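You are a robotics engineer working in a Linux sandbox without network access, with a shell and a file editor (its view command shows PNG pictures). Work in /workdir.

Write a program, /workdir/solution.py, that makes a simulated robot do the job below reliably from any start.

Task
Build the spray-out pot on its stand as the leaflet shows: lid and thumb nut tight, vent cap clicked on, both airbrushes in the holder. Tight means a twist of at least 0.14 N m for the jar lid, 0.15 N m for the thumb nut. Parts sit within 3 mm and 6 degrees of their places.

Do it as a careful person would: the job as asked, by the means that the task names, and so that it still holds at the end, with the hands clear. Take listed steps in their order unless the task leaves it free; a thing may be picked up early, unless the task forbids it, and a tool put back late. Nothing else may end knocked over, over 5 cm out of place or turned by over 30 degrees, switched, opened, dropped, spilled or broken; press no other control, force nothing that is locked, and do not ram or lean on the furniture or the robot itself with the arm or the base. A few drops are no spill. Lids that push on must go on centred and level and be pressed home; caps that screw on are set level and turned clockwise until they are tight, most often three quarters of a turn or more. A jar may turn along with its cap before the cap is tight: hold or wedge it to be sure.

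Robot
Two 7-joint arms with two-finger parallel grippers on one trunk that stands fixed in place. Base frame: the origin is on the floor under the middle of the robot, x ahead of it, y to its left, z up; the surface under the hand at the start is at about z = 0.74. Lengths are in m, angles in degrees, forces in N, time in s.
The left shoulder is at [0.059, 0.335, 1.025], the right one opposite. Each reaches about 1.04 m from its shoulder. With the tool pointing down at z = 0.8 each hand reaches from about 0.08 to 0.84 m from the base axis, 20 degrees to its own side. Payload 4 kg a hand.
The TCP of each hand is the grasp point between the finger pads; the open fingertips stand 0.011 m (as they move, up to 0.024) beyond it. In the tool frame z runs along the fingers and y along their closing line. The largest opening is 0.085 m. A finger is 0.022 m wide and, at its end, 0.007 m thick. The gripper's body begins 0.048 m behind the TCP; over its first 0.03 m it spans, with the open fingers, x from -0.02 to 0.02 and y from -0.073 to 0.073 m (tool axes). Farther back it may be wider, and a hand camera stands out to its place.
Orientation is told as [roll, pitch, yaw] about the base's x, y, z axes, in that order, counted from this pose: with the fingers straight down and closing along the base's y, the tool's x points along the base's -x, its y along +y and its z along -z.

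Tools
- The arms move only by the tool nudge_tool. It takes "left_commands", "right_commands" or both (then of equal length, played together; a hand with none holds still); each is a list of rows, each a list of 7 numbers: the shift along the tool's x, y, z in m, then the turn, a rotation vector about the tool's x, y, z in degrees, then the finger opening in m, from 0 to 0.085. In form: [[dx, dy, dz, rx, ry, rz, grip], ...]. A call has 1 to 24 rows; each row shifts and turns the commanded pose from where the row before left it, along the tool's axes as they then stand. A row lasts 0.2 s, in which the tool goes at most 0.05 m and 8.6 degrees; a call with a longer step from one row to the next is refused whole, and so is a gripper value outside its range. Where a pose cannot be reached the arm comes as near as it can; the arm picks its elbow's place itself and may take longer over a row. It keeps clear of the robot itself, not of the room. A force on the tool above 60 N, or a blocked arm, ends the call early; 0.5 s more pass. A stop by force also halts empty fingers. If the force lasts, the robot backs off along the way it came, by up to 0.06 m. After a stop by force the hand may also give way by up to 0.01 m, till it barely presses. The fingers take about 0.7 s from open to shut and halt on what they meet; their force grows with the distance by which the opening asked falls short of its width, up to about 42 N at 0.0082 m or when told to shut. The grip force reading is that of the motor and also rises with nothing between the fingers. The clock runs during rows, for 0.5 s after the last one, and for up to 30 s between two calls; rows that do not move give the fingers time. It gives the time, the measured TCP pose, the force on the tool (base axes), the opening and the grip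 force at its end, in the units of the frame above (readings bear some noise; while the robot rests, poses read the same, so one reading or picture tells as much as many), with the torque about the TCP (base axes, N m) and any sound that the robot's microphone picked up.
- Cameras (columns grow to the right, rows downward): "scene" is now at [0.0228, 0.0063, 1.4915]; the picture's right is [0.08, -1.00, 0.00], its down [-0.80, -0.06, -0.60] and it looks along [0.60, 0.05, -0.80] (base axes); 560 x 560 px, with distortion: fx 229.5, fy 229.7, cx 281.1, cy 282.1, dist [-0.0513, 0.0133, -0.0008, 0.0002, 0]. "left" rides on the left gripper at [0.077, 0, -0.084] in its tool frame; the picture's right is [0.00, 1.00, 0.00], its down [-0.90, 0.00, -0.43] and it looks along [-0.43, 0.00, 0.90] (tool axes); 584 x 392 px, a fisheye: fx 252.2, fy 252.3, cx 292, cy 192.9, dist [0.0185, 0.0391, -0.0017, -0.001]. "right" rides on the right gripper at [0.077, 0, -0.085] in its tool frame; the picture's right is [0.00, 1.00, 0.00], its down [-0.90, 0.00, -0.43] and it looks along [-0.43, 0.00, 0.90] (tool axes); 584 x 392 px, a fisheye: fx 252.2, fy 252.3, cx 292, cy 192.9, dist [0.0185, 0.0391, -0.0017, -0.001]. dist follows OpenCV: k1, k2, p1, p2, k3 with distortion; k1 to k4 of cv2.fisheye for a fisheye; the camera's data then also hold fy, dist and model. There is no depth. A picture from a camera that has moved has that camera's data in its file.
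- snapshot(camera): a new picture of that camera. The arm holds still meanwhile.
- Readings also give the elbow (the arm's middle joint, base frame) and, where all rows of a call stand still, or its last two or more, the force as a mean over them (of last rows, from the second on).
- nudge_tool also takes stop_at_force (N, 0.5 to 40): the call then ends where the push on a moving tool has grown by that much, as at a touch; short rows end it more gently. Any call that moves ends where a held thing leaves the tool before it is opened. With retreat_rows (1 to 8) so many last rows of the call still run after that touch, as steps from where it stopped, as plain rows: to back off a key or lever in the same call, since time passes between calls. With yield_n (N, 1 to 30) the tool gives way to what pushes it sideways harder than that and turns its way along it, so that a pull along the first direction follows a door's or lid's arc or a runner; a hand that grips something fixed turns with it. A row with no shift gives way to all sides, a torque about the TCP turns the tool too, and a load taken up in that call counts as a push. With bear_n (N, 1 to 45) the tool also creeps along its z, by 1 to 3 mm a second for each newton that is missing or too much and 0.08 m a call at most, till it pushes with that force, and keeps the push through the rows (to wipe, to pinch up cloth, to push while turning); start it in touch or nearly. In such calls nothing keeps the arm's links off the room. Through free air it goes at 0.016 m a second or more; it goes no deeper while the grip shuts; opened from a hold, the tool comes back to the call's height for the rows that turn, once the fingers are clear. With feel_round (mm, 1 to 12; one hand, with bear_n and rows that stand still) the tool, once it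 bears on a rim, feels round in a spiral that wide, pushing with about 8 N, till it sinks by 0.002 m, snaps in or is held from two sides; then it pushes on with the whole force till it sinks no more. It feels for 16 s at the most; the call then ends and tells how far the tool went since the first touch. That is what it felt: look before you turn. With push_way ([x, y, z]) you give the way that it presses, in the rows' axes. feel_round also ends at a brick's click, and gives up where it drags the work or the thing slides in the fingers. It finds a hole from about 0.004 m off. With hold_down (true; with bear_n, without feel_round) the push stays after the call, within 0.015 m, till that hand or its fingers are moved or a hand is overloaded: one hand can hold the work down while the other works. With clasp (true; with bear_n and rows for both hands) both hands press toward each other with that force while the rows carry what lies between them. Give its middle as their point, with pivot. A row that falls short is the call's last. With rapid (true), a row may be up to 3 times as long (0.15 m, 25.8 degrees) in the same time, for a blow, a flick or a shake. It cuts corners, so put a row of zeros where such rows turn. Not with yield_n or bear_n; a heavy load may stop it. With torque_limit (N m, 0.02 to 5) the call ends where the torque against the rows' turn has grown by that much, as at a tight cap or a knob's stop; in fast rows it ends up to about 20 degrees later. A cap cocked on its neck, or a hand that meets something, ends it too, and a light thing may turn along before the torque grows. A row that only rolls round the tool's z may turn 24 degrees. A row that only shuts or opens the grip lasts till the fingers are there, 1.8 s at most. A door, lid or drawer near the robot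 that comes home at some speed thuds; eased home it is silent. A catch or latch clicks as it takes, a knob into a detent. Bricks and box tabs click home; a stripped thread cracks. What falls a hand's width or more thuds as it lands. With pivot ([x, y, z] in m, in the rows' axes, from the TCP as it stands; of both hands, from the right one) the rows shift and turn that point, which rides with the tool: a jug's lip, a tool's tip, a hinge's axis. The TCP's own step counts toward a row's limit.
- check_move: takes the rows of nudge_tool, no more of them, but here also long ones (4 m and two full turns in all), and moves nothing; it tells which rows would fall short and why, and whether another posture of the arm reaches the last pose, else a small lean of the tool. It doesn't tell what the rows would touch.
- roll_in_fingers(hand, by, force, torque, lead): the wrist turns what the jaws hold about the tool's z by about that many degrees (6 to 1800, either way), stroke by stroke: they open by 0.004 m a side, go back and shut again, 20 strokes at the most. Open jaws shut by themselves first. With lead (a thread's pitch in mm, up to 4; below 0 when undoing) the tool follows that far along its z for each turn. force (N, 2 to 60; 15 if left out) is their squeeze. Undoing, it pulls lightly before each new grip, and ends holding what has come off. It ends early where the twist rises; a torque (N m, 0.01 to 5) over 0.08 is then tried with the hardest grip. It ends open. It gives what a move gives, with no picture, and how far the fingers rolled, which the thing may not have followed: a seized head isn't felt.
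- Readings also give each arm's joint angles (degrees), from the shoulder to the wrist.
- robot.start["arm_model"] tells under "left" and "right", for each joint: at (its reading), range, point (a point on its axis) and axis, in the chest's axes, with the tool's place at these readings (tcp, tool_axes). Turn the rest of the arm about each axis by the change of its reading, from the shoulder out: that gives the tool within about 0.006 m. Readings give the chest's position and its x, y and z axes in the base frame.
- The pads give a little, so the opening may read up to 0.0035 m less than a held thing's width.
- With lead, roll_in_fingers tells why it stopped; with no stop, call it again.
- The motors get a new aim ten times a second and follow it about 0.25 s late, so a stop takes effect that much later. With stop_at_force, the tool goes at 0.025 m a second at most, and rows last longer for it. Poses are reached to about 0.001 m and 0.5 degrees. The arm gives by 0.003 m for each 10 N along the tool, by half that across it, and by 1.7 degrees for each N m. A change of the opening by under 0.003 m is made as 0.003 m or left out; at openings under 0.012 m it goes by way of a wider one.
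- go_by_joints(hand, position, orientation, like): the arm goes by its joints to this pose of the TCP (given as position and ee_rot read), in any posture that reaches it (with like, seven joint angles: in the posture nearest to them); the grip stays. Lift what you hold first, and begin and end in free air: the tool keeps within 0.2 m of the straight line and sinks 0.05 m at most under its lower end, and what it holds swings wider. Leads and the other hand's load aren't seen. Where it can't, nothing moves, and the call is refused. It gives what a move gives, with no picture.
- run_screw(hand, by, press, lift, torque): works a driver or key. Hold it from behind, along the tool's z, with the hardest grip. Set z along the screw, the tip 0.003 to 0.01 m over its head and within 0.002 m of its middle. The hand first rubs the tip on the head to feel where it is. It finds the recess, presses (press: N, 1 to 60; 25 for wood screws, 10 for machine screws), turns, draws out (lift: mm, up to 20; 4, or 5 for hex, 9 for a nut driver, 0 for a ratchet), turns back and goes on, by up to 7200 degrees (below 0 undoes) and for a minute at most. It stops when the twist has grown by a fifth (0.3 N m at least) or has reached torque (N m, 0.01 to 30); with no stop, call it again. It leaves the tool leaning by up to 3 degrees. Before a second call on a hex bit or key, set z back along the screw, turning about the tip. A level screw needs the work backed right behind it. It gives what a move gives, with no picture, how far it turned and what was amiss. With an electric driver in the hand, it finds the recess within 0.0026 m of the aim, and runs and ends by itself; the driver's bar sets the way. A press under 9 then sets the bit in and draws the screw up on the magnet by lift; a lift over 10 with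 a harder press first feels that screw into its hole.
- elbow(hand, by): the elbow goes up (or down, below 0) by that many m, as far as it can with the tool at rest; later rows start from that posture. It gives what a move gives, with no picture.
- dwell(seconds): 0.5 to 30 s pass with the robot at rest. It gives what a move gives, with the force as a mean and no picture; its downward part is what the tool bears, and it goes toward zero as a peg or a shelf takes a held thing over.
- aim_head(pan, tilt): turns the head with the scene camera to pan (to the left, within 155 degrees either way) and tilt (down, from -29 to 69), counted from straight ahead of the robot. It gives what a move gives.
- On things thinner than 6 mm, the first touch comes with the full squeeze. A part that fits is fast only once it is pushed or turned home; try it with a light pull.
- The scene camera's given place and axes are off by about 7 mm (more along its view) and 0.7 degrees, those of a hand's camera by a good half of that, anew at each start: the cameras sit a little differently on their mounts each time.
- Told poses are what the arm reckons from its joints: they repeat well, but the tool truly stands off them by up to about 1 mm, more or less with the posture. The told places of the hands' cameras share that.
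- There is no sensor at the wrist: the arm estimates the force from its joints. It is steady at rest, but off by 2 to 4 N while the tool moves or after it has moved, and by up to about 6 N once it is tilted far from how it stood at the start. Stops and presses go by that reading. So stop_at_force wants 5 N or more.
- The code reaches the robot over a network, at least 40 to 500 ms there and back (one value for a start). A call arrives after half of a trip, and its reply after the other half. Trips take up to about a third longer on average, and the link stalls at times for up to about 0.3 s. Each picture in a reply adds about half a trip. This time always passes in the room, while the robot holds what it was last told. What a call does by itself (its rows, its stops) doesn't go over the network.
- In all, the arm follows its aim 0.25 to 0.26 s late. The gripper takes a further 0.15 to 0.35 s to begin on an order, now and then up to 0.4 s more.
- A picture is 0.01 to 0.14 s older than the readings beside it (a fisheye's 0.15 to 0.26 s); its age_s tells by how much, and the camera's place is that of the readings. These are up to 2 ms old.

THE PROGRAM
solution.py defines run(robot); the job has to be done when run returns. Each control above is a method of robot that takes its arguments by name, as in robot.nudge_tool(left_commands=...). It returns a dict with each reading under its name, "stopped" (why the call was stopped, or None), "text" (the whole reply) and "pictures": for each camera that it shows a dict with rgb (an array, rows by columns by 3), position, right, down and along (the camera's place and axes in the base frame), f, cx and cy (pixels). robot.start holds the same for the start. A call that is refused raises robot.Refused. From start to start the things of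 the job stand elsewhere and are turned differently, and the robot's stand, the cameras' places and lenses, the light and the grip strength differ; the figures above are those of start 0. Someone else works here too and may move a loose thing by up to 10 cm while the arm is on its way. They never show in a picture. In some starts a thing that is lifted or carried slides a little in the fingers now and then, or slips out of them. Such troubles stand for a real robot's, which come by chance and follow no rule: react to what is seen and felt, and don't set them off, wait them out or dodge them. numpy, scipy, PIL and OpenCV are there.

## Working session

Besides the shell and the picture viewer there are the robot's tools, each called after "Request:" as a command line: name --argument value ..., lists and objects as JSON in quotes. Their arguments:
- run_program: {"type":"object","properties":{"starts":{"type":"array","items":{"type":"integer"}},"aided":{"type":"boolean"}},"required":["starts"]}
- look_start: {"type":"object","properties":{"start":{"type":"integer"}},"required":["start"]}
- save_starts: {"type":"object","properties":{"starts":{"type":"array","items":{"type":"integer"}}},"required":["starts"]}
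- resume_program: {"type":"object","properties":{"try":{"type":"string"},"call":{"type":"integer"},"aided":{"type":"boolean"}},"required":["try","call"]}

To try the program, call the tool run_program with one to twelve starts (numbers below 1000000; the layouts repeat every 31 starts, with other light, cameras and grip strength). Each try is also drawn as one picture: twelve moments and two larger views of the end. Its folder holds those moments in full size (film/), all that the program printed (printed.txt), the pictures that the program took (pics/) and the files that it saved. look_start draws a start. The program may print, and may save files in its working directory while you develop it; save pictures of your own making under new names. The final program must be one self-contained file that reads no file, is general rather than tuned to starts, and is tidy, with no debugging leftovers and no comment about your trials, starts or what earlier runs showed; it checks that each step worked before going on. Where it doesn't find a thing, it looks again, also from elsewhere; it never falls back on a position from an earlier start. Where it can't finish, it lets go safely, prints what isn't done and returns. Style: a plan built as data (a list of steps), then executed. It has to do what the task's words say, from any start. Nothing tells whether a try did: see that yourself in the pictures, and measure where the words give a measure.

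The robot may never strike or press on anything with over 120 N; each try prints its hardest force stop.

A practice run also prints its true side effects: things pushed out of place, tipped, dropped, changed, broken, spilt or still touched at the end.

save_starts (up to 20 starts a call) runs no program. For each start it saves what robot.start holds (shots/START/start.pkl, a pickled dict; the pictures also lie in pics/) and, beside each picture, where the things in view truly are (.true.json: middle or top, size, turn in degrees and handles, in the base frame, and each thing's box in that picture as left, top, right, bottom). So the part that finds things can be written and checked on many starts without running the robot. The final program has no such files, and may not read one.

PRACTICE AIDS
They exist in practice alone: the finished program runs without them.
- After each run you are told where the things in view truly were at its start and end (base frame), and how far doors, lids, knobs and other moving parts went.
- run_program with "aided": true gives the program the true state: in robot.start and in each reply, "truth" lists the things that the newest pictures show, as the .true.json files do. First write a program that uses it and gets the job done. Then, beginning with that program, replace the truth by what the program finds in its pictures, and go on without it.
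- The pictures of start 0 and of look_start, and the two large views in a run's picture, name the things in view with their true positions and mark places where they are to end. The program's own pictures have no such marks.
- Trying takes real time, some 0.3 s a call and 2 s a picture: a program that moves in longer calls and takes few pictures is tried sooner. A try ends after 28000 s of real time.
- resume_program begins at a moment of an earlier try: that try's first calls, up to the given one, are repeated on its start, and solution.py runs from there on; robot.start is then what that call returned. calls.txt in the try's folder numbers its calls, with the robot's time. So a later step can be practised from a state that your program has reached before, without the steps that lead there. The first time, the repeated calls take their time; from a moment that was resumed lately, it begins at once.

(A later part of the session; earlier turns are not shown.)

```bash
cd /workdir && cat src/a_geom.py src/b_parts.py
```

```text
import functools
import itertools
import math
from dataclasses import dataclass, field, replace
from typing import NamedTuple

import cv2
import numpy as np
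from scipy.linalg import block_diag
from scipy.spatial.transform import Rotation

MM = 0.001
X, Y, Z = np.eye(3)
HANDS = ("left", "right")


# ---------------------------------------------------------------- poses

def unit(v):
    v = np.asarray(v, float)
    return v / (np.linalg.norm(v, axis=-1, keepdims=True) + 1e-12)


def norm(v):
    return float(np.linalg.norm(v))


def turn(axis, degrees):
    return cv2.Rodrigues(unit(axis) * math.radians(degrees))[0]


def rotvec(rot):
    """Rotation vector of a matrix, in degrees."""
    return Rotation.from_matrix(rot).as_rotvec(degrees=True)


def angle(a, b):
    return math.degrees(math.atan2(norm(np.cross(a, b)), float(np.dot(a, b))))


def swing(a, b):
    """The least rotation that takes direction a to direction b."""
    axis = np.cross(a, b)
    return turn(axis if norm(axis) > 1e-9 else X, angle(a, b))


def heading(v):
    return math.degrees(math.atan2(v[1], v[0]))


def wrap(degrees, period=360.0):
    return (degrees + period / 2) % period - period / 2


def frame(position=(0, 0, 0), rot=None):
    pose = np.eye(4)
    pose[:3, 3] = position
    if rot is not None:
        pose[:3, :3] = rot
    return pose


def inverse(pose):
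    return frame(-pose[:3, :3].T @ pose[:3, 3], pose[:3, :3].T)


def apply(pose, points):
    return np.asarray(points, float) @ pose[:3, :3].T + pose[:3, 3]


def shifted(pose, by):
    return frame(pose[:3, 3] + by, pose[:3, :3])


def turned(pose, rot, about):
    return frame(about + rot @ (pose[:3, 3] - about), rot @ pose[:3, :3])


def twisted(pose, twist, about):
    return shifted(turned(pose, cv2.Rodrigues(np.array(twist[3:6]))[0], about), twist[:3])


def gap(a, b):
    """Distance (m) and angle (degrees) between two poses."""
    return norm(a[:3, 3] - b[:3, 3]), norm(rotvec(a[:3, :3].T @ b[:3, :3]))


def alike(pose, period):
    """The poses that differ from this one by turns of period degrees about its z; for 0, a dozen."""
    return [pose @ frame(rot=turn(Z, yaw)) for yaw in range(0, 360, period or 30)]


def squared(pose, target, period):
    """The pose, turned about its z by whole periods (for 0, freely) to be most like the target."""
    yaw = heading((inverse(pose) @ target)[:3, 0])
    return pose @ frame(rot=turn(Z, period * round(yaw / period) if period else yaw))


# ---------------------------------------------------------------- shapes (given in mm)

def along_line(a, b):
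    count = int(np.clip(norm(b - a) / (1.7 * MM), 2, 36))
    points = a + np.outer((np.arange(count) + 0.5) / count, b - a)
    return points, np.tile(unit(b - a), (count, 1))


def joined(pairs):
    return tuple(np.concatenate(column) for column in zip(*pairs))


class Box:
    """A block; with hole set, only the rim of a square opening."""
    soft = False

    def __init__(self, centre, size, colour=None, rot=np.eye(3), hole=False):
        centre, half = np.array(centre) * MM, np.array(size) * MM / 2
        signs = np.array(list(itertools.product((-1, 1), repeat=3)))
        self.colour, self.hole = colour, hole
        self.corners = centre + (signs * half) @ rot.T
        self.normals = np.vstack([rot.T, -rot.T])
        self.offsets = self.normals @ centre + np.tile(half, 2)
        sides = [(i, j) for i, j in itertools.combinations(range(8), 2)
                 if (signs[i] != signs[j]).sum() == 1 and not (hole and signs[i, 2] < 0)]
        self.creases = joined(along_line(self.corners[i], self.corners[j]) for i, j in sides)

    def edges(self, eye):
        return self.creases

    def skin(self):
        return np.vstack([self.corners, self.creases[0][1::4]])


class Rod:
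    """A cylinder or cone from a to b (heights on the z axis, or points); with hole set, a rim.
    The edges of a soft one show only where they are part of the outline."""

    def __init__(self, a, b, radius, end_radius=None, colour=None, rims=(0, 1), hole=False, soft=False):
        self.ends = [(Z * e if np.isscalar(e) else np.array(e, float)) * MM for e in (a, b)]
        self.radii = np.array([radius, end_radius or radius]) * MM
        self.colour, self.hole, self.soft = colour, hole, soft
        length = norm(self.ends[1] - self.ends[0])
        self.axis = Z if hole else (self.ends[1] - self.ends[0]) / length
        self.slope = 0.0 if hole else (self.radii[1] - self.radii[0]) / length
        spokes = self.spokes(24)
        self.corners = np.vstack([e + r * spokes for e, r in zip(self.ends, self.radii)])
        mantle = unit(spokes - self.slope * self.axis)
        self.normals = np.vstack([mantle, -self.axis, self.axis])
        self.offsets = np.r_[np.sum(mantle * (self.ends[0] + 0.99 * self.radii[0] * spokes), 1),
                             -self.axis @ self.ends[0], self.axis @ self.ends[1]]
        circles = [(np.zeros((0, 3)), np.zeros((0, 3)))]
        for k in (0,) if hole else rims:
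            spokes = self.spokes(int(np.clip(3.7 * self.radii[k] / MM, 10, 80)))
            circles.append((self.ends[k] + self.radii[k] * spokes, np.cross(self.axis, spokes)))
        self.creases = joined(circles)

    def spokes(self, count):
        phases = np.arange(count) * 2 * math.pi / count
        return np.stack([np.cos(phases), np.sin(phases), 0 * phases], 1) @ swing(Z, self.axis).T

    def skin(self):
        feet, heads = np.split(self.corners, 2)
        rings = np.linspace(feet, heads, 2 + int(norm(self.ends[1] - self.ends[0]) / (12 * MM)))
        return rings[:, ::1 if self.radii.max() > 12 * MM else 3].reshape(-1, 3)

    def edges(self, eye):
        """The rims, and the two lines on which the mantle turns away from the eye."""
        if self.hole:
            return self.creases
        height = (eye - self.ends[0]) @ self.axis
        aside = eye - self.ends[0] - height * self.axis
        cosine = (self.radii[0] + self.slope * height) / (norm(aside) + 1e-9)
        if abs(cosine) > 0.97:
            return self.creases
        across = math.sqrt(1 - cosine ** 2) * np.cross(self.axis, unit(aside))
        spokes = [cosine * unit(aside) + sign * across for sign in (-1, 1)]
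        return joined([self.creases] + [along_line(self.ends[0] + self.radii[0] * s,
                                                   self.ends[1] + self.radii[1] * s) for s in spokes])


def rim(centre, radius):
    return Rod(centre, centre, radius, hole=True)


class Shape:
    """A rigid thing made of convex pieces."""

    def __init__(self, *pieces):
        self.pieces = pieces
        self.solids = [p for p in pieces if not p.hole]
        self.corners = np.vstack([p.corners for p in self.solids])
        self.centre = (self.corners.min(0) + self.corners.max(0)) / 2
        self.radius = np.linalg.norm(self.corners - self.centre, axis=1).max()
        self.normals = np.vstack([p.normals for p in self.solids])
        self.offsets = np.concatenate([p.offsets for p in self.solids])
        self.firsts = np.cumsum([0] + [len(p.offsets) for p in self.solids[:-1]])
        painted = [p for p in self.solids if p.colour]
        self.colour = painted[0].colour if painted else None
        self.painted = Shape(*painted) if 0 < len(painted) < len(self.solids) else self

    def skin(self):
        """Points on the edges of all pieces, a few mm apart, for tests of clearance."""
        points = [p.skin() for p in self.solids]
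        return np.vstack(points)

    def distance(self, points):
        """How far points lie outside (never more than the true distance)."""
        return np.maximum.reduceat(points @ self.normals.T - self.offsets, self.firsts, axis=1).min(1)

    def hides(self, points, eye, shrink=0.15 * MM):
        """Whether the shape stands between each point and the eye."""
        outside = points @ self.normals.T - self.offsets + shrink
        rate = (eye - points) @ self.normals.T
        cut = -outside / np.where(np.abs(rate) < 1e-12, 1e-12, rate)
        enter = np.maximum.reduceat(np.where(rate < 0, cut, 0.0), self.firsts, axis=1)
        leave = np.minimum.reduceat(np.where(rate < 0, 1.0, cut), self.firsts, axis=1)
        return (np.maximum(enter, 0.0) < np.minimum(leave, 1.0)).any(1)


# ---------------------------------------------------------------- the kit
# A part's origin is the middle of its foot and z is up as it is fitted. An airbrush's origin is
# where its stem meets its body, with x along the handle. The board's origin is on its top, under
# the stand; x runs towards the leaflet.

TABLE_HEIGHT = 0.74
BOARD_THICKNESS = 6 * MM
BOARD_LOW, BOARD_HIGH = np.array([-95, -310]) * MM, np.array([185, 310]) * MM
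AREA_LOW, AREA_HIGH = np.array([-270, -470]) * MM, np.array([290, 470]) * MM
PLATE = np.array([89, 219, 12]) * MM
POST_STORE = np.array([145, -250, 0]) * MM
BRUSH_RESTS = [frame(np.array([-2.5, y, 33.8]) * MM, turn(Y, -6.5)) for y in (-175, -245)]
LEAFLET_LEAN = turn(Y, -62)
PORT, PORT_AXIS = np.array([-28.4, 0, 31.6]), turn(Y, -32) @ Z
CUP, CUP_AXIS = np.array([-27.8, 0, 0]), turn(Y, -9) @ Z

BLOCKS = Shape(Box((0, -210, 7.8), (30, 100, 15.6)), rim((0, -175, 15.6), 5.2), rim((0, -245, 15.6), 5.2),
               Box((145, -250, 7.8), (27.2, 27.2, 15.6)))
BOARD = Shape(Box((45, 0, -3), (279.4, 619.4, 6), "wood"), *BLOCKS.pieces)
STAND = Shape(Box((0, 0, 5.8), (89, 219, 11.6), "slate"), Rod((0, 62, 12), (0, 62, 27), 32.1),
              rim((0, 62, 27), 28.2), Box((0, -58, 24.8), (23.3, 23.3, 25.6)),
              Box((0, -58, 37.6), (14.4, 14.4, 0), hole=True))
LEAFLET = Shape(Box(LEAFLET_LEAN @ (149, 0, -1), (298, 420, 2), "paper", LEAFLET_LEAN),
                Box((105, 0, 12), (170, 420, 24)), Box((115, 0, 35), (140, 420, 70)), Box((125, 0, 70), (80, 420, 140)))
CLUTTER = Shape(Box((100, 720, 40), (900, 500, 100)), Box((100, -725, 40), (900, 500, 100)),
                Box((400, 720, 140), (400, 560, 300)))
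JAR = Shape(Rod(0, 54, 27.3, colour="glass", rims=(0,)), Rod(54, 68.6, 25, colour="glass", rims=(1,)),
            rim(68.6, 21.9), rim(5.8, 24.5))
GUARD = Shape(Rod(0, 22, 15, colour="blue"), Rod(22, 26.2, 20, colour="blue"),
              Rod(26.2, 28.2, 24.4, colour="blue"), Rod(28.2, 38.2, 7.8, colour="blue"), rim(38.2, 4.8))
LID_PORT = Shape(Rod(PORT - 10 * PORT_AXIS, PORT, 6, rims=(1,)), Rod(PORT - PORT_AXIS, PORT, 2.6, rims=(1,)))
LID = Shape(Rod(0, 26.3, 28.6, colour="black", soft=True), Rod(26.3, 31.8, 14.1, rims=(1,)), rim(31.8, 11.7),
            *LID_PORT.pieces)
FILTER = Shape(Rod(0.4, 15.4, 10.9, colour="white"))
CAP = Shape(Rod(0, 19.6, 17.5, colour="red"))
POST = Shape(Box((0, 0, 42.4), (13.7, 13.7, 84.8)), Box((0, 0, 90.5), (9.7, 9.7, 11.4)), Rod(96.2, 107.4, 2.8))
BAR = Shape(Box((0, 0, 6), (22, 66, 12), "blue"), Box((0, 0, 12), (10.4, 10.4, 0), hole=True),
            *[Rod((0, y, 0), (0, y, 15.8), 11.3, colour="blue") for y in (-40, 40)],
            *[rim((0, y, 15.8), 4.8) for y in (-40, 40)])
NUT = Shape(Rod(0, 14, 12.2, colour="brass", soft=True))
BRUSH_FITTINGS = Shape(Rod(-33, -16, 3.8, rims=(0,)), Rod(-16, -11, 5.8, rims=(0,)), Rod(-11, -4, 5.8, 4, rims=()),
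                       Rod(4, 15, 1.5, rims=()), Rod(15, 18.2, 4.2),
                       Rod(CUP + 4 * CUP_AXIS, CUP + 15 * CUP_AXIS, 3.1, 9.7, rims=()),
                       Rod(CUP + 15 * CUP_AXIS, CUP + 28.5 * CUP_AXIS, 9.7, 11.8, rims=(1,)))
BRUSH = Shape(Rod(-65.8 * X, -35.8 * X, 1.9, 5.7, rims=(0,)), Rod(-35.8 * X, 16 * X, 5.7, rims=()),
              Rod(16 * X, 75 * X, 6.1, 4.1, "red", rims=(0,)), Rod(75 * X, 78 * X, 4.1, 2.7, "red", rims=(1,)),
              *BRUSH_FITTINGS.pieces)

# Small features that tell how an otherwise round shape is turned: the feature, the axis, the angles to try.
TELLTALES = {LID: (LID_PORT, Z, range(0, 360, 4)), BRUSH: (BRUSH_FITTINGS, X, range(-40, 41, 2)),
             NUT: (Shape(Rod(-0.1, 0, 2.7, rims=(0,))), Z, [0]), CAP: (Shape(Rod(-0.1, 0, 14.3, rims=(0,))), Z, [0])}


@dataclass(eq=False)
class Thing:
    """Something in the room, and where it is believed to be."""
    name: str
    shape: Shape
    pose: np.ndarray = None

    @property
    def centre(self):
        return apply(self.pose, self.shape.centre)

    @property
    def corners(self):
        return apply(self.pose, self.shape.corners)

    @property
    def skin(self):
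        return apply(self.pose, self.shape.skin)

    def at(self, pose):
        return Thing(self.name, self.shape, pose)

    def distance(self, points):
        return self.shape.distance(apply(inverse(self.pose), points))


@dataclass
class Grip:
    """A way to pinch a part across the z axis of a frame in it. The fingers reach down to floor (mm)
    in that frame; the hand may stand at each of the azimuths and lean by each of the pitches."""
    width: float
    floor: float
    azimuths: tuple = tuple(range(0, 360, 15))
    pitches: tuple = (0, 12, -12, 24, -24, 36, 50, 65, 80, 95)
    cost: float = 0.0
    base: np.ndarray = field(default_factory=frame)


@dataclass(eq=False)
class Part(Thing):
    """A part of the kit. It looks the same after a turn by period degrees about its z (0: round), and
    counts as seen from this agreement on. It is fitted with one of its grips; the rough grips only do
    for moving it about. It lies in one of its rests, best first, or stands in one of its stores."""
    seen_from: float = 0.5
    period: int = 0
    grips: list = ()
    rough_grips: list = ()
    rests: list = ()
    stores: list = ()
    support: Thing = None
    doubtful: bool = True


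JAR_SIDE_GRIP = Grip(55, 20, range(0, 360, 5), (80,))


def tipped(axis, *degrees):
    return [turn(axis, d) for d in degrees]


def all_round(width, heights, azimuths=range(0, 180, 30), depths=(3, 9), askew=(0,)):
    """Grips from above, from the sides and from below that reach some mm past points on the z axis."""
    return [Grip(width + abs(roll) / 7, -depth, (0, 180), (0,),
                 3 - depth / 6 + abs(height - heights[0]) / 8 + abs(roll) / 6,
                 frame(height * MM * Z, turn(Z, azimuth) @ turn(Y, pitch) @ turn(X, roll)))
            for height, azimuth, depth, roll in itertools.product(heights, azimuths, depths, askew)
            for pitch in range(0, 360, 15)]


def make_airbrush(name):
    ends, leans = (0, 180), (0, 10, -10, 20, -20)

    def from_the_side(rolls, pitches):
        return [Grip(11, floor, ends, pitches, 1 + (x - 22) / 12 + (floor + 5) / 2, frame(x * MM * X, turn(X, side * roll)))
                for x, side, roll, floor in itertools.product((22, 32, 42), (-1, 1), rolls, (-5, -3.5))]

    grips = [Grip(12, -9, ends, leans, 0, frame(4 * MM * X))]
    grips += [Grip(12, -9, ends, leans, 1.5, frame(19 * MM * X, turn(X, roll))) for roll in (-12, 12)]
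    grips += from_the_side(range(70, 101, 5), (0, 12, -12, 24))
    grips += [Grip(23, floor, (90, 270), (0,), 2 + (floor + 6) / 4,
                   frame((CUP + 25.5 * CUP_AXIS) * MM, turn(Y, -9) @ turn(X, roll)))
              for roll in range(-100, 101, 10) for floor in (-6, -4.5, -3)]
    rough_grips = from_the_side((40, 55, 85, 115, 130), (0, 20, -20, 40, -40))
    return Part(name, BRUSH, None, 0.42, 360, grips, rough_grips, tipped(X, 80, -80), BRUSH_RESTS)


def make_parts():
    past_the_port = (0, 20, 40, 140, 160, 180, 200, 220, 320, 340)
    by_an_eye = [Grip(16, -7, (90, 270), (0, 15, -15, 30, -30), 3, frame(np.array([0, y, 7.9]) * MM, turn(Y, side)))
                 for y in (-40, 40) for side in (-90, 90)]
    parts = [
        Part("post", POST, None, 0.33, 90, [Grip(13.9, 52, (0, 90, 180, 270)), *all_round(13.9, [62], (0, 90), (3, 5.5))],
             all_round(13.9, (42, 20), (0, 90), (3, 5.5), (0, -12, 12)), tipped(Y, 90), [frame(POST_STORE)]),
        Part("lid", LID, None, 0.3, 360, [Grip(57.2, 12, past_the_port)],
             all_round(57.2, (13, 5, 21), range(0, 180, 20)), tipped(Y, 0, 90, 180)),
        Part("holder bar", BAR, None, 0.5, 180, [Grip(22, 2, (90, 270)), *by_an_eye],
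             all_round(22, (6, 3, 9), [90], (3, 5), range(-24, 25, 8)), tipped(Y, 0, 90, 180)),
        Part("splash guard", GUARD, None, 0.48, 0, [Grip(16, 29.7), Grip(30, 5, cost=4)],
             all_round(30, (8, 2)) + all_round(49, [27]), tipped(Y, 0, 71, 149, 180)),
        Part("vent cap", CAP, None, 0.5, 0, [Grip(35, 9.5)], all_round(35, (10, 4, 16)), tipped(Y, 0, 90)),
        make_airbrush("first airbrush"),
        make_airbrush("second airbrush"),
        Part("thumb nut", NUT, None, 0.36, 0, [Grip(24.6, 3)], all_round(24.6, (7, 2, 12)), tipped(Y, 0, 90)),
        Part("filter", FILTER, None, 0.45, 0, [Grip(22, 7.5)], all_round(22, (8, 3, 13)), tipped(Y, 0, 90)),
        Part("jar", JAR, None, 0.2, 0, [Grip(55, 33)], all_round(55, (34, 20, 44), depths=[10]), tipped(Y, 0, 90, 180)),
    ]
    return {part.name: part for part in parts}


# ---------------------------------------------------------------- the hand, in its tool frame

DOWN = np.diag([-1.0, 1.0, -1.0])
FULL_OPENING = 0.085
CAMERA = frame((0.077, 0, -0.085), turn(Y, -25.5) @ turn(Z, 90))


def fingertip(opening):
    """How far the fingertips stand beyond the TCP."""
    return (math.sqrt(57.15 ** 2 - (opening / MM / 2 - 6) ** 2) - 33) * MM


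def span(x, y, z):
    """A block from its extents along each axis."""
    return Box(np.mean([x, y, z], axis=1), np.ptp([x, y, z], axis=1))


@functools.lru_cache(maxsize=None)
def jaws_shape(opening_mm):
    half, tip = opening_mm / 2, fingertip(opening_mm * MM) / MM
    pieces = []
    for side in (-1, 1):
        knuckle, hinge = np.array([0, side * (half + 16), tip - 46]), np.array([0, side * 34, -72])
        pieces += [span((-11, 11), (side * half, side * (half + 7)), (tip - 38, tip)),
                   span((-8, 8), (side * (half + 7), side * (half + 13)), (tip - 38, tip - 8)),
                   span((-14, 14), (side * (half + 1), side * (half + 32)), (tip - 55, tip - 38)),
                   Box((knuckle + hinge) / 2, (39, 28, norm(knuckle - hinge)), rot=swing(Z, knuckle - hinge)),
                   span((-19.5, 19.5), (0, side * (62 + 0.27 * half)), (-98, -55))]
    return Shape(*pieces, span((-16, 16), (-28, 28), (-98, -48)))


@functools.lru_cache(maxsize=None)
def hand_shape(opening_mm):
    return Shape(*jaws_shape(opening_mm).pieces, Rod(-150, -96, 39), Rod(-350, -150, 47),
                 span((-56, -30), (-18, 18), (-122, -83)), span((30, 80), (-47, 47), (-165, -133)),
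                 Box((83, 0, -97.5), (26, 26, 25), rot=turn(Y, -25.5)), span((30, 75), (-6, 6), (-128, -100)))


def pad_marks(opening):
    """The pale flanks of the two pads, which the hand's camera always sees."""
    tip = fingertip(opening) / MM
    return Shape(*[Box((10.95, side * (opening / MM / 2 + 4.0), tip - 20.9), (0.1, 4.9, 34.2)) for side in (-1, 1)])
```

```bash
cd /workdir && cat src/e_arm.py
```

```text
# ---------------------------------------------------------------- the arms

UPPER_ARM, FOREARM, WRIST = 0.4208, 0.3143, 0.3095
ROWS_PER_CALL = 24
LEFT_THE_TOOL = "left the tool"
HOME_JOINTS = [-22, 20, 0, 90, 0, 70, 130]


class Trouble(Exception):
    """Something did not go as it should."""


class Posture(NamedTuple):
    """How a wrist stands: its distance from the shoulder, how far it is bent, to which side
    (0: downwards), and its roll from its stop."""
    reach: float
    bend: float
    side: float
    roll: float

    @property
    def slack(self):
        """By about how many degrees the wrist is safe from flipping over."""
        return min(self.bend - 0.3 * abs(self.side), 130 - abs(self.side))

    @property
    def possible(self):
        return self.reach < 0.722 and self.bend < 112


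def forearm_axes(wrist):
    """The axes of a forearm (z along it, y level) that ends at this offset from the shoulder, with the elbow up."""
    cosine = (FOREARM ** 2 + norm(wrist) ** 2 - UPPER_ARM ** 2) / (2 * FOREARM * norm(wrist))
    pitch = angle(wrist, Z) + math.degrees(math.acos(np.clip(cosine, -1, 1)))
    return turn(Z, heading(wrist)) @ turn(Y, pitch)


def between(start, goal, share):
    """The pose that lies this share of the straight way from start to goal."""
    rot = Rotation.from_rotvec(share * rotvec(goal[:3, :3] @ start[:3, :3].T), degrees=True).as_matrix()
    return frame(start[:3, 3] + share * (goal[:3, 3] - start[:3, 3]), rot @ start[:3, :3])


def straight(start, goal, step, degrees=8.4):
    """Poses on the straight way to a goal."""
    count = max(1, math.ceil(max(np.divide(gap(start, goal), (step, degrees)))))
    return [between(start, goal, k / count) for k in range(1, count + 1)]


def backed(tool, distance):
    return shifted(tool, -distance * tool[:3, 2])


def clearance(movers, obstacles):
    """The least distance of some things from others; beyond 3 cm it is not told."""
    least = 0.03
    for mover in movers:
        points = mover.skin
        for obstacle in obstacles:
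            skin = obstacle.skin
            near = np.all((points > skin.min(0) - 0.03) & (points < skin.max(0) + 0.03), axis=1)
            if near.any():
                close = np.all((skin > points[near].min(0) - 0.03) & (skin < points[near].max(0) + 0.03), axis=1)
                least = min([least, obstacle.distance(points[near]).min(), *mover.distance(skin[close])])
    return least


class Arm:
    """One arm. Its aim is where the tool is believed to be under the pose last commanded."""

    def __init__(self, robot, name):
        self.robot, self.name, self.side = robot, name, 1 if name == "left" else -1
        chest = frame(robot.start["chest position"], np.array(robot.start["chest axes"]).T)
        self.shoulder = apply(chest, (0.059, 0.335 * self.side, 0))
        self.home = frame((0.45, 0.5 * self.side, 1.03), turn(Z, 70 * self.side) @ DOWN)
        self.mount, self.gain, self.shunned = np.eye(4), np.ones(3), []
        self.load, self.hold, self.width, self.heard = None, None, 0.0, ""
        self.note(robot.start)
        self.aim, self.asked = self.pose, min(self.opening, FULL_OPENING)

    def note(self, reply):
        """Take in the readings of a reply. Tells why the call was stopped, if it was."""
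        attitude = Rotation.from_euler("xyz", reply[self.name + "_ee_rot"], degrees=True).as_matrix() @ DOWN
        self.pose = frame(reply[self.name + "_position"], attitude)
        self.opening, self.text = reply[self.name + "_opening"], reply["text"]
        joints, self.elbow = reply[self.name + "_joint angles"], reply[self.name + "_elbow"]
        self.tangled = abs(joints[0]) > 135 or abs(joints[2]) > 85 or abs(joints[4]) > 130 or joints[5] < 0
        self.heard += str(reply.get("heard", ""))
        return reply["stopped"]

    def believe(self, aim):
        self.aim = aim
        if self.load:
            self.load.pose = aim @ self.hold

    def body(self, pose=None, opening=None):
        """The hand, and what it holds, as they stand or would stand at a pose."""
        pose = self.aim if pose is None else pose
        hand = Thing("hand", hand_shape(round((self.opening if opening is None else opening) / MM)), pose)
        return [hand, self.load.at(pose @ self.hold)] if self.load else [hand]

    def wrist(self, pose):
        return apply(pose, -WRIST * Z) - self.shoulder

    def upper_arm(self, pose):
        return self.wrist(pose) - FOREARM * forearm_axes(self.wrist(pose))[:, 2]

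    def posture(self, pose):
        wrist = self.wrist(pose)
        rot = forearm_axes(wrist).T @ pose[:3, :3]
        return Posture(norm(wrist), angle(rot[:, 2], Z), heading(rot[:, 2]), heading(-rot[2]) % 360)

    def strain(self, pose):
        """How awkward a pose is for the arm; infinite where it cannot be reached."""
        posture, wrist = self.posture(pose), self.wrist(pose)
        (reach, bend, _, roll), across = posture, -self.side * (self.shoulder + wrist)[1]
        if not (0.3 < reach < 0.719 and bend < 110 and posture.slack > 16 and 12 < roll < 348 and across < 0.24):
            return math.inf
        elbow_out = self.upper_arm(pose) @ unit(wrist * (1, 1, 0))
        excesses = [(reach - 0.69) / 0.03, (bend - 95) / 15, (32 - posture.slack) / 8, (abs(roll - 180) - 125) / 50,
                    (across - 0.16) / 0.05, (0.08 - elbow_out) / 0.05]
        excesses += [6 - norm(wrist - self.wrist(failed)) / 0.02 for failed in self.shunned]
        return sum(max(excess, 0) for excess in excesses)

    def drawn_in(self, pose):
        """The pose, moved towards the shoulder if it is beyond reach."""
        inward = -unit(self.wrist(pose) * (1, 1, 0))
        nearer = (shifted(pose, distance * inward) for distance in np.arange(0, 0.15, 0.004))
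        return next((near for near in nearer if self.posture(near).possible), pose)

    def sweep(self, start, goal, step=0.04, degrees=7.5):
        """Poses on a way to a goal on which the wrist's joints turn evenly, so that none of them
        meets its stop. The tool does not sink under the straight line."""
        ends = [np.r_[self.posture(end), end[2, 3], self.wrist(end)] for end in (start, goal)]

        def poses(count):
            for reach, bend, side, roll, height, *out in np.linspace(*ends, count + 1)[1:-1]:
                wrist = reach * unit(out)
                rot = forearm_axes(wrist) @ turn(Z, side) @ turn(Y, bend) @ turn(Z, -roll)
                place = self.shoulder + wrist + WRIST * rot[:, 2]
                yield self.drawn_in(frame(place + max(height - place[2], 0) * Z, rot))
            yield goal

        rough = [start, *poses(6)]
        return list(poses(math.ceil(6 * np.max(np.divide(list(map(gap, rough, rough[1:])), (step, degrees))))))

    def play(self, poses, **options):
        """Go through poses, one a row. Tells why the move was stopped, if it was."""
        for first in range(0, len(poses), ROWS_PER_CALL):
            chunk = poses[first:first + ROWS_PER_CALL]
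            steps = [inverse(a) @ b for a, b in zip([self.aim] + chunk, chunk)]
            rows = [np.r_[step[:3, 3], rotvec(step[:3, :3]), self.asked].round(6).tolist() for step in steps]
            stopped = self.note(self.robot.nudge_tool(**{self.name + "_commands": rows}, **options))
            short = "out of reach" in self.text or gap(self.pose, chunk[-1])[0] > 0.012
            self.believe(self.pose if stopped or short or "bear_n" in options else between(chunk[-1], self.pose, 0.2))
            if self.load and (self.opening < 0.5 * self.width or LEFT_THE_TOOL in (stopped or "")):
                part, self.load = self.load, None
                part.doubtful = True
                raise Trouble(f"the {part.name} has slipped out of the fingers")
            if stopped or (short and "bear_n" not in options):
                return stopped or "it fell short"
        return None

    def go(self, *goals, step=0.045):
        """Move through free air. Empty fingers that come off a thing are no reason to stop."""
        stopped = self.play([pose for a, b in zip([self.aim, *goals], goals) for pose in straight(a, b, step)])
        if stopped and LEFT_THE_TOOL in stopped:
            self.go(*goals[np.argmin([np.dot(gap(self.aim, goal), (200, 1)) for goal in goals]):], step=step)
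        elif stopped:
            self.shunned.append(goals[-1])
            raise Trouble(f"the {self.name} arm was stopped: {stopped}")

    def cruise(self, poses):
        """Go a longer way. The elbow sinks as the hand turns, so it is raised between the stretches."""
        stretch = []
        for pose in poses:
            stretch.append(pose)
            if pose is poses[-1] or angle(pose[:3, 2], self.aim[:3, 2]) > 25 or gap(pose, self.aim)[1] > 80:
                self.go(*stretch)
                stretch, sag = [], (self.shoulder + self.upper_arm(self.pose) - self.elbow)[2]
                if sag > 0.015:
                    self.note(self.robot.elbow(hand=self.name, by=round(float(sag), 3)))
                    self.believe(self.pose)
                    self.go(pose)

    def touch(self, goal, force, step=0.005):
        """Move slowly towards a goal. Tells whether the tool met something on the way."""
        return self.play(straight(self.aim, goal, step), stop_at_force=force) is not None

    def press(self, force, **options):
        """Bear straight down, and ease off again."""
        down = (-Z @ self.aim[:3, :3]).round(4).tolist()
        self.play([self.aim] * 8, bear_n=force, push_way=down, **options)
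        self.play([self.aim] * 8, bear_n=4, push_way=down)

    def jaws(self, opening):
        self.asked = float(np.clip(opening, 0, FULL_OPENING))
        self.play([self.aim])

    def grip(self, part, width):
        self.jaws(0)
        if abs(self.opening - width) > 0.004:
            part.doubtful = part.support is None
            raise Trouble(f"the fingers did not close on the {part.name}")
        self.load, self.hold, self.width, self.heard = part, inverse(self.aim) @ part.pose, width, ""

    def roll(self, by, torque, pitch):
        """Turn what is between the fingers. Tells how far they rolled, and whether the twist rose to the torque."""
        lead = {"lead": pitch} if pitch else {}
        reply = self.robot.roll_in_fingers(hand=self.name, by=by, force=40, torque=round(torque, 3), **lead)
        stopped = self.note(reply) or ""
        self.believe(self.pose)
        self.asked = min(self.opening, FULL_OPENING)
        return math.copysign(reply.get("fingers rolled", 0), by), "torque asked" in stopped

    def rest(self, seconds=0.5):
        self.note(self.robot.dwell(seconds=seconds))

    def unfold(self):
        """Go home by the joints, into the posture that all other moves start from."""
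        attitude = Rotation.from_matrix(self.home[:3, :3] @ DOWN).as_euler("xyz", degrees=True)
        stopped = self.note(self.robot.go_by_joints(hand=self.name, position=self.home[:3, 3].tolist(),
                                                    orientation=attitude.tolist(), like=HOME_JOINTS))
        self.believe(self.pose)
        if stopped:
            raise Trouble(f"the {self.name} arm was stopped: {stopped}")


# ---------------------------------------------------------------- grasps and viewpoints

@dataclass
class Grasp:
    """Where the tool is in the frame of the part that it holds."""
    tool: np.ndarray
    width: float
    cost: float


def grasps(grips):
    for grip in grips:
        tip = fingertip(grip.width * MM)
        for azimuth, pitch in itertools.product(grip.azimuths, grip.pitches):
            side, rot = 1 if pitch >= 0 else -1, turn(Y, pitch) @ DOWN
            lowest_corner = np.array([side * (11 - 20 * min(abs(pitch), 90) / 90), 0, grip.floor]) * MM
            tool = frame(lowest_corner - rot @ (-side * 11 * MM, 0, tip), rot)
            yield Grasp(grip.base @ frame(rot=turn(Z, azimuth)) @ tool, grip.width * MM, grip.cost + abs(pitch) / 12)


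@functools.lru_cache(maxsize=None)
def viewpoints():
    """Tool poses, as upright as may be, from which the camera has the origin well in view."""
    poses = []
    for distance, elevation, azimuth, yaw in itertools.product((0.17, 0.21, 0.26), (25, 40, 55, 75),
                                                               range(0, 360, 30), range(0, 360, 45)):
        eye, rot = turn(Z, azimuth) @ turn(Y, -elevation) @ X * distance, turn(Z, yaw) @ DOWN
        gaze = rot @ turn(Y, -15) @ Z
        rot = turn(np.cross(eye, gaze), max(angle(gaze, -eye) - 14, 0)) @ rot
        if rot[2, 2] < -0.6:
            poses.append(frame(eye - rot @ CAMERA[:3, 3], rot))
    return poses
```

```bash
cd /workdir && cat src/f_work.py
```

```text
# ---------------------------------------------------------------- moving, looking, picking up

SURVEY = [((0.08, 0.05), 0, -15, 0.22), ((0.15, 0.22), 20, 0, 0.25), ((-0.03, 0.26), 60, 22, 0.27),
          ((-0.06, 0.07), 115, 15, 0.25), ((-0.02, 0.14), 180, 5, 0.25)]
TRAVEL_MARGIN = 0.015


@dataclass
class Move:
    """How a part gets from where it is to a target."""
    cost: float
    arm: Arm
    grasp: Grasp
    opening: float
    target: np.ndarray


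def standoff(part, grasp):
    """How far the hand has to back away for its fingers to be well clear of the part."""
    return fingertip(0.012) - apply(inverse(grasp), part.shape.corners)[:, 2].min() + 0.018


class Worker:
    """The robot at the bench."""

    def __init__(self, robot):
        self.robot, self.bench = robot, Bench()
        self.arms, self.used_places = [Arm(robot, name) for name in HANDS], []

    def other(self, arm):
        return self.arms[arm is self.arms[0]]

    def carrier(self, part):
        return next((arm for arm in self.arms if arm.load is part), None)

    def room(self, arm, pose):
        """Clearance of a hand and its load from all else."""
        body, obstacles = arm.body(pose), self.bench.obstacles(arm.load) + self.other(arm).body()
        return min(clearance(body, obstacles), self.bench.height(body))

    def route(self, arm, start, goal):
        """The lowest clear way between two poses: the share of the wanted room that it has, and its poses."""
        def room(pose):
            posture = arm.posture(pose)
            in_reach = posture.possible and posture.slack > 0 and 7 < posture.roll < 353
            return self.room(arm, pose) if in_reach else -1

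        ends, best = (start, goal), (0.0, [])
        far = norm((goal - start)[:2, 3]) > 0.04 or gap(*ends)[1] > 25
        for level in (0, 0.045, 0.07, 0.095, 0.12, 0.145, 0.17, 0.2, 0.24, 0.28)[far:]:
            lifts = [level + TABLE_HEIGHT - min(thing.skin[:, 2].min() for thing in arm.body(end)) for end in ends]
            up, over = (arm.drawn_in(shifted(end, Z * lift)) if lift > 0.004 else end for end, lift in zip(ends, lifts))
            legs = [(straight(start, up, 0.02) * (up is not start), room(start)),
                    (arm.sweep(up, over, 0.02, 12), 1 if far else min(map(room, ends))),
                    (straight(over, goal, 0.02) * (over is not goal), room(goal))]
            share = min((room(pose) + np.clip(2 * MM - tight, 0, 4 * MM)) / np.clip(0.85 * tight, 1.7 * MM, TRAVEL_MARGIN)
                        for leg, tight in legs for pose in leg)
            if share > best[0]:
                best = min(share, 1), [up] * (up is not start) + arm.sweep(up, over) + [goal] * (over is not goal)
            if share >= 1:
                break
        return best

    def steer(self, arm, goal):
        """Take the hand to a pose. If need be, the other hand makes room, or the way leads past home."""
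        (share, poses), other = self.route(arm, arm.aim, goal), self.other(arm)
        if share < 0.6 and not other.load:
            room, away = self.route(other, other.aim, other.home)
            if room > max(share, 0.3):
                other.cruise(away)
                share, poses = self.route(arm, arm.aim, goal)
        if share < 0.6:
            (out, there), (back, onward) = self.route(arm, arm.aim, arm.home), self.route(arm, arm.home, goal)
            if min(out, back) > share:
                share, poses = min(out, back), there + onward
        if share < 0.3:
            arm.shunned.append(goal)
            raise Trouble(f"the {arm.name} hand has no clear way")
        arm.cruise(poses)

    def untangle(self, arm):
        """Bring an arm that has got into an odd posture back into its usual one. Tells whether it had to."""
        tangled = arm.tangled
        if tangled:
            self.back_off(arm)
            arm.go(arm.drawn_in(shifted(arm.aim, Z * (arm.home - arm.aim)[2, 3])))
            arm.unfold()
        return tangled

    def travel(self, arm, goal):
        goal = arm.drawn_in(goal)
        self.untangle(arm)
        self.steer(arm, goal)
        if self.untangle(arm):
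            self.steer(arm, goal)

    def park(self, arm):
        if gap(arm.aim, arm.home)[0] > 0.01:
            self.travel(arm, arm.home)

    def look(self, arm, register=True):
        arm.rest()
        picture = self.robot.snapshot(camera=arm.name)["pictures"][arm.name]
        view = View(picture, arm, arm.opening, self.other(arm).body()[:1])
        if register:
            self.bench.balance(view)
            self.bench.register(view)
            arm.believe(view.tool)
        return view

    def vantage(self, thing, arms, earlier=(), elevation=45, distance=0.17):
        """The arm and the pose, if any, for a picture of a thing from another side than the earlier views."""
        options, centre = [], thing.centre
        for arm, pose in itertools.product(arms, viewpoints()):
            eye, pose = apply(pose, CAMERA[:3, 3]), shifted(pose, centre)
            apart = arm.side * (apply(pose, -WRIST * Z) - apply(self.other(arm).aim, -WRIST * Z))[1]
            cost = arm.strain(pose) if apart > 0.2 else math.inf
            if cost < math.inf:
                cost += abs(90 - angle(eye, Z) - elevation) / 20 + abs(norm(eye) - distance) / 0.06
                cost += angle(pose[:3, 2], -Z) / 40 + norm((pose - arm.aim)[:3, 3]) / 0.3
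                cost += abs(arm.posture(pose).roll - arm.posture(arm.aim).roll) / 150
                cost += sum(max(65 - angle(eye, view.pose[:3, 3] - centre), 0) / 15 for view in earlier)
                options.append((cost, arm, pose))
        best, points = (math.inf, None, None), thing.skin[::3]
        for cost, arm, pose in sorted(options, key=lambda option: option[0]):
            if cost >= best[0]:
                break
            eye, other = apply(pose, CAMERA[:3, 3]), self.other(arm)
            cost += 6 * (1 - in_sight(points, eye, self.bench.things(thing) + other.body()[:1]).mean())
            if cost < best[0] and self.room(arm, pose) > 0.025 and self.bench.height(arm.body(pose)) > 0.045:
                at_work = [other.body(shifted(backed(other.aim, back), lift * Z))[0]
                           for back in (0, 0.06) for lift in (-0.03, 0.03)]
                if clearance(arm.body(pose), at_work) > 0.02:
                    best = cost, arm, pose
        return best[1:] if best[1] else None

    def look_at(self, thing, earlier=(), elevation=45, distance=0.17):
        vantage = self.vantage(thing, self.arms, earlier, elevation, distance)
        if not vantage:
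            raise Trouble(f"there is no view of the {thing.name}")
        self.travel(*vantage)
        return self.look(vantage[0])

    def both_views(self, arm, part):
        """A picture from a hand that is over a part, and one from the side with the other hand."""
        views, other = [self.look(arm)], self.other(arm)
        ahead = apply(inverse(other.aim @ CAMERA), part.centre)
        in_place = other.load or (norm(ahead) < 0.23 and angle(ahead, Z) < 32)
        vantage = None if in_place else self.vantage(part, [other], views, elevation=30)
        if vantage:
            self.travel(*vantage)
        return views + [self.look(other)]

    def tour(self, register):
        """Pictures of the whole board from many sides, with each hand."""
        views = []
        for arm in self.arms:
            self.park(self.other(arm))
            for (x, y), yaw, pitch, distance in SURVEY:
                target = apply(self.bench.board.pose, (x, y * arm.side, 0))
                for lean in range(0, 60, 2):
                    rot = turn(np.cross(target - arm.shoulder, Z), lean) @ turn(Z, yaw * arm.side) @ turn(Y, pitch) @ DOWN
                    pose = frame(target - rot @ apply(CAMERA, distance * Z), rot)
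                    while pose[2, 3] < TABLE_HEIGHT + 0.145 or self.room(arm, pose) < 0.02:
                        pose = shifted(pose, 0.005 * Z)
                    if arm.posture(pose).reach < 0.715:
                        break
                if arm.strain(pose) < math.inf:
                    self.travel(arm, pose)
                    views.append(self.look(arm, register))
        return views

    def survey(self):
        """Find the board, calibrate the hands' cameras on it and find the parts."""
        bench, views = self.bench, []
        for arm in self.arms:
            arm.unfold()
        for x, y in ((0.5, 0.2), (0.4, 0.4), (0.6, 0.15)):
            for arm in self.arms:
                arm.go(frame((x, y * arm.side, TABLE_HEIGHT + 0.28), turn(Z, 20 * arm.side) @ DOWN))
                views.append(self.look(arm, register=False))
            if bench.find_board(views):
                break
        else:
            raise Trouble("the board with the stand is not to be seen")
        for view in views:
            bench.balance(view)
        bench.find_leaflet(views)
        bench.parts["post"].pose = bench.board.pose @ frame(POST_STORE)
        views += self.tour(register=False)
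        if not bench.calibrate(views):
            raise Trouble("the pictures of the stand do not agree")
        bench.find_leaflet(views)
        for part in bench.parts.values():
            bench.find(part, views)

    def search(self, part):
        """Find a part again: on what is under its last place, or near there, or anywhere on the bench."""
        bench, part.support = self.bench, None
        if part.pose is not None:
            while min(clearance([part], bench.obstacles(part)), bench.height([part])) > 2 * MM:
                part.pose = shifted(part.pose, -2 * MM * Z)
            views = []
            for elevation, distance in ((70, 0.26), (50, 0.21), (50, 0.21), (40, 0.21)):
                views.append(self.look_at(part, views, elevation, distance))
            if bench.find(part, views):
                return
            bench.track(part, views, leeway(3, 4), leeway(10, 30))
            if agreement(part, views, bench.things(part)) > part.seen_from:
                part.doubtful = False
                return
        part.pose = None
        views = self.tour(register=True)
        for loose in bench.parts.values():
            if loose.support is None and (loose.doubtful or not bench.shows(loose, views)):
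                bench.find(loose, views)
        if part.doubtful:
            raise Trouble(f"the {part.name} is not to be seen")

    def locate(self, part):
        """Clear up any doubt about where a part is, putting it down first if it is held."""
        if part.doubtful and self.carrier(part):
            self.set_aside(part)
        if part.doubtful:
            self.search(part)

    def choose(self, part, grips, targets, lean=100):
        """The best way to take a part to one of the targets, the hand leaning there by no more than lean."""
        bench, carrier = self.bench, self.carrier(part)
        options = [(0, carrier, Grasp(inverse(carrier.hold), carrier.width, 0))] if carrier else []
        for arm, grasp in itertools.product(self.arms * (not carrier), list(grasps(grips))):
            take = part.pose @ grasp.tool
            if take[2, 2] < -0.3:
                cost = grasp.cost + max(arm.strain(take), arm.strain(backed(take, 0.05))) + angle(take[:3, 2], -Z) / 40
                options.append((cost + max(-arm.side * (take[1, 3] + targets[0][1, 3]), -0.1) / 0.2, arm, grasp))
        best, obstacles = Move(math.inf, None, None, 0, None), bench.obstacles(part)

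        def crowding(arm, grasp, poses, spare):
            hands = [arm.body(pose, grasp.width + spare)[0] for pose in poses]
            fits = bench.height(hands[:1]) > 0.4 * MM
            room = clearance(hands, obstacles) if fits else 0
            return 4 * float(ramp(room, 0.012, 0)) ** 2 if room > 1.2 * MM else math.inf

        for cost, arm, grasp in sorted(options, key=lambda option: option[0]):
            if cost >= best.cost:
                break
            gives = [target @ grasp.tool for target in targets]
            strains = [max(arm.strain(give), arm.strain(shifted(give, 0.04 * Z))) + angle(give[:3, 2], -Z) / 60
                       if angle(give[:3, 2], -Z) <= lean else math.inf for give in gives]
            if cost + min(strains) >= best.cost:
                continue
            take, extra, opening = part.pose @ grasp.tool, 0, 0
            if not carrier:
                clear = [clearance(arm.body(take, grasp.width + spare)[:1], [part]) > -0.3 * MM
                         for spare in (0.003, 0.012, 0.024)]
                if not all(clear[:2]):
                    continue
                spares = (0.022, 0.012) if clear[2] else (0.012,)
                approach = [backed(take, back) for back in (0, 0.025, 0.05)]
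                extra, opening = min((crowding(arm, grasp, approach, spare) + (0.022 - spare) / 0.012,
                                      grasp.width + spare) for spare in spares)
            roll = arm.posture(take).roll
            cost += extra + abs(roll - arm.posture(arm.aim).roll) / 300
            costs = [cost + strain + abs(arm.posture(give).roll - roll) / 200 for strain, give in zip(strains, gives)]
            for k in np.argsort(costs):
                if costs[k] >= best.cost:
                    break
                total = costs[k] + 0.5 * crowding(arm, grasp, [gives[k], backed(gives[k], 0.04)], 0.012)
                if total < best.cost:
                    best = Move(total, arm, grasp, opening, targets[k])
        return best if best.arm else None

    def pick(self, part, move):
        """Look at the part from just over it, close on it and lift it."""
        arm, bench, grasp = move.arm, self.bench, move.grasp
        self.park(self.other(arm))
        if arm.load is part:
            return
        arm.jaws(move.opening)
        self.travel(arm, backed(part.pose @ grasp.tool, standoff(part, grasp.tool)))
        view, before = self.look(arm), part.pose
        bench.follow(part, [view], leeway((4, 4, 0.2), (0.3, 0.3, 4)), COARSE + FINE)
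        if not bench.shows(part, [view]) or gap(before, part.pose)[0] > 0.005:
            part.pose, part.doubtful = before, True
            raise Trouble(f"the {part.name} is no longer where it was")
        take = part.pose @ grasp.tool
        arm.go(backed(take, standoff(part, grasp.tool) - 0.012))
        if arm.touch(take, 9) and gap(arm.aim, take)[0] > 0.003:
            part.doubtful = True
            raise Trouble(f"the fingers met something on their way to the {part.name}")
        arm.grip(part, grasp.width)
        arm.hold = inverse(grasp.tool)
        lift = 0.02
        while lift < 0.06 and clearance(arm.body(shifted(arm.aim, lift * Z))[1:], bench.obstacles(part)) < 0.006:
            lift += 0.008
        arm.go(shifted(arm.aim, lift * Z), step=0.008)

    def release(self, arm):
        part, arm.load = arm.load, None
        arm.jaws(arm.opening + 0.012)
        arm.go(self.way_out(arm, standoff(part, inverse(arm.hold))), step=0.012)

    def free_places(self, part, avoid):
        """Roomy places on the board that are not far from a part, not tried yet, and handy for the nearer arm."""
        bench = self.bench
        arm = self.carrier(part) or min(self.arms, key=lambda a: norm(a.shoulder - part.centre))
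        places = apply(bench.board.pose, grid(BOARD_LOW + 0.035, BOARD_HIGH - 0.035, 0.02).reshape(-1, 3))
        skin = np.vstack([thing.skin for thing in bench.obstacles(part) + list(avoid)])
        room = np.linalg.norm((places[:, None] - skin)[..., :2], axis=2).min(1)
        room[bench.stand.distance(places + 0.005 * Z) < 0] = 0
        strain = [arm.strain(frame(place + 0.08 * Z, turn(Z, 180) @ DOWN)) for place in places]
        cost = 9 * ramp(room, part.shape.radius + 0.06, 0) + strain + np.linalg.norm(places - part.centre, axis=1) / 0.2
        chosen = list(self.used_places)
        for _ in range(3):
            chosen.append(places[np.argmin(cost + sum(3 * (np.linalg.norm(places - p, axis=1) < 0.1) for p in chosen))])
        return chosen[-3:]

    def resting_poses(self, part, avoid):
        """Sets of poses in which a part could be put down, the best first. For awkward holds, the later
        sets are just over the board, and the last ones have the hand upright."""
        bench, places, carrier = self.bench, self.free_places(part, avoid), self.carrier(part)
        yield [bench.board.pose @ store for store in part.stores]
        for lift, rest, place in itertools.product((0, 0.006), part.rests, places):
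            spin = 360 if abs(rest[2, 2]) > 0.99 or part.shape is BRUSH else part.period % 360 or 60
            attitudes = [turn(Z, a) @ rest @ turn(Z, b) for a in range(0, 360, 30) for b in range(0, 360, spin)]
            yield [shifted(bench.lowered(part.shape, rot, place), lift * Z)
                   for rot in attitudes if abs(rot[0, 2]) < 0.55 or lift]
        for lift, place in itertools.product((0, 0.01, 0.02), places if carrier else []):
            attitudes = [turn(Z, yaw) @ DOWN @ carrier.hold[:3, :3] for yaw in range(0, 360, 30)]
            yield [shifted(bench.lowered(part.shape, rot, place), lift * Z) for rot in attitudes]

    def set_aside(self, part, avoid=()):
        """Put a part on a free place of the board, upright if that can be done, to take it anew from there."""
        bench = self.bench
        for targets in self.resting_poses(part, avoid) if len(self.used_places) < 12 else []:
            targets = [t for t in targets if clearance([part.at(t)], bench.things(part, bench.board)) > 0.005]
            move = self.choose(part, part.grips + part.rough_grips, targets) if targets else None
            if move:
                break
        else:
            raise Trouble(f"the {part.name} cannot be taken to a better place")
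        self.pick(part, move)
        arm, give = move.arm, move.target @ move.grasp.tool
        self.travel(arm, shifted(give, 0.035 * Z))
        arm.touch(shifted(give, -(bench.height(arm.body(give)) + 0.006) * Z), 6, 0.003)
        part.doubtful = True
        self.used_places.append(part.centre)
        self.release(arm)

    def way_out(self, arm, distance):
        """The roomiest place this far back from where a hand is: along its fingers, upwards, or in between."""
        def room(way):
            rooms = [self.room(arm, shifted(arm.aim, share * distance * way)) for share in np.linspace(0.1, 1, 10)]
            return np.mean(np.minimum(rooms, TRAVEL_MARGIN) + 9 * np.minimum(rooms, 2 * MM))

        back = -arm.aim[:3, 2]
        ways = [unit(back + rise * Z) for rise in (0, 0.2, 0.5, 1, 2)] + [Z]
        return arm.drawn_in(shifted(arm.aim, distance * max(ways, key=room)))

    def back_off(self, arm):
        """Feel a hand's way out into the clear."""
        room, goal = self.room(arm, arm.aim), self.way_out(arm, 0.045)
        if room < min(0.012, self.room(arm, goal)):
            arm.touch(goal, 15)

    def recover(self):
        """Bring both hands into the clear. They keep hold of loose parts only."""
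        for arm in sorted(self.arms, key=lambda a: -a.aim[2, 3]):
            arm.rest()
            arm.believe(arm.pose)
            if arm.load and arm.load.support:
                self.release(arm)
            if not arm.load and arm.asked == 0:
                arm.jaws(arm.opening + 0.012)
            if self.bench.board.pose is not None:
                self.back_off(arm)
```

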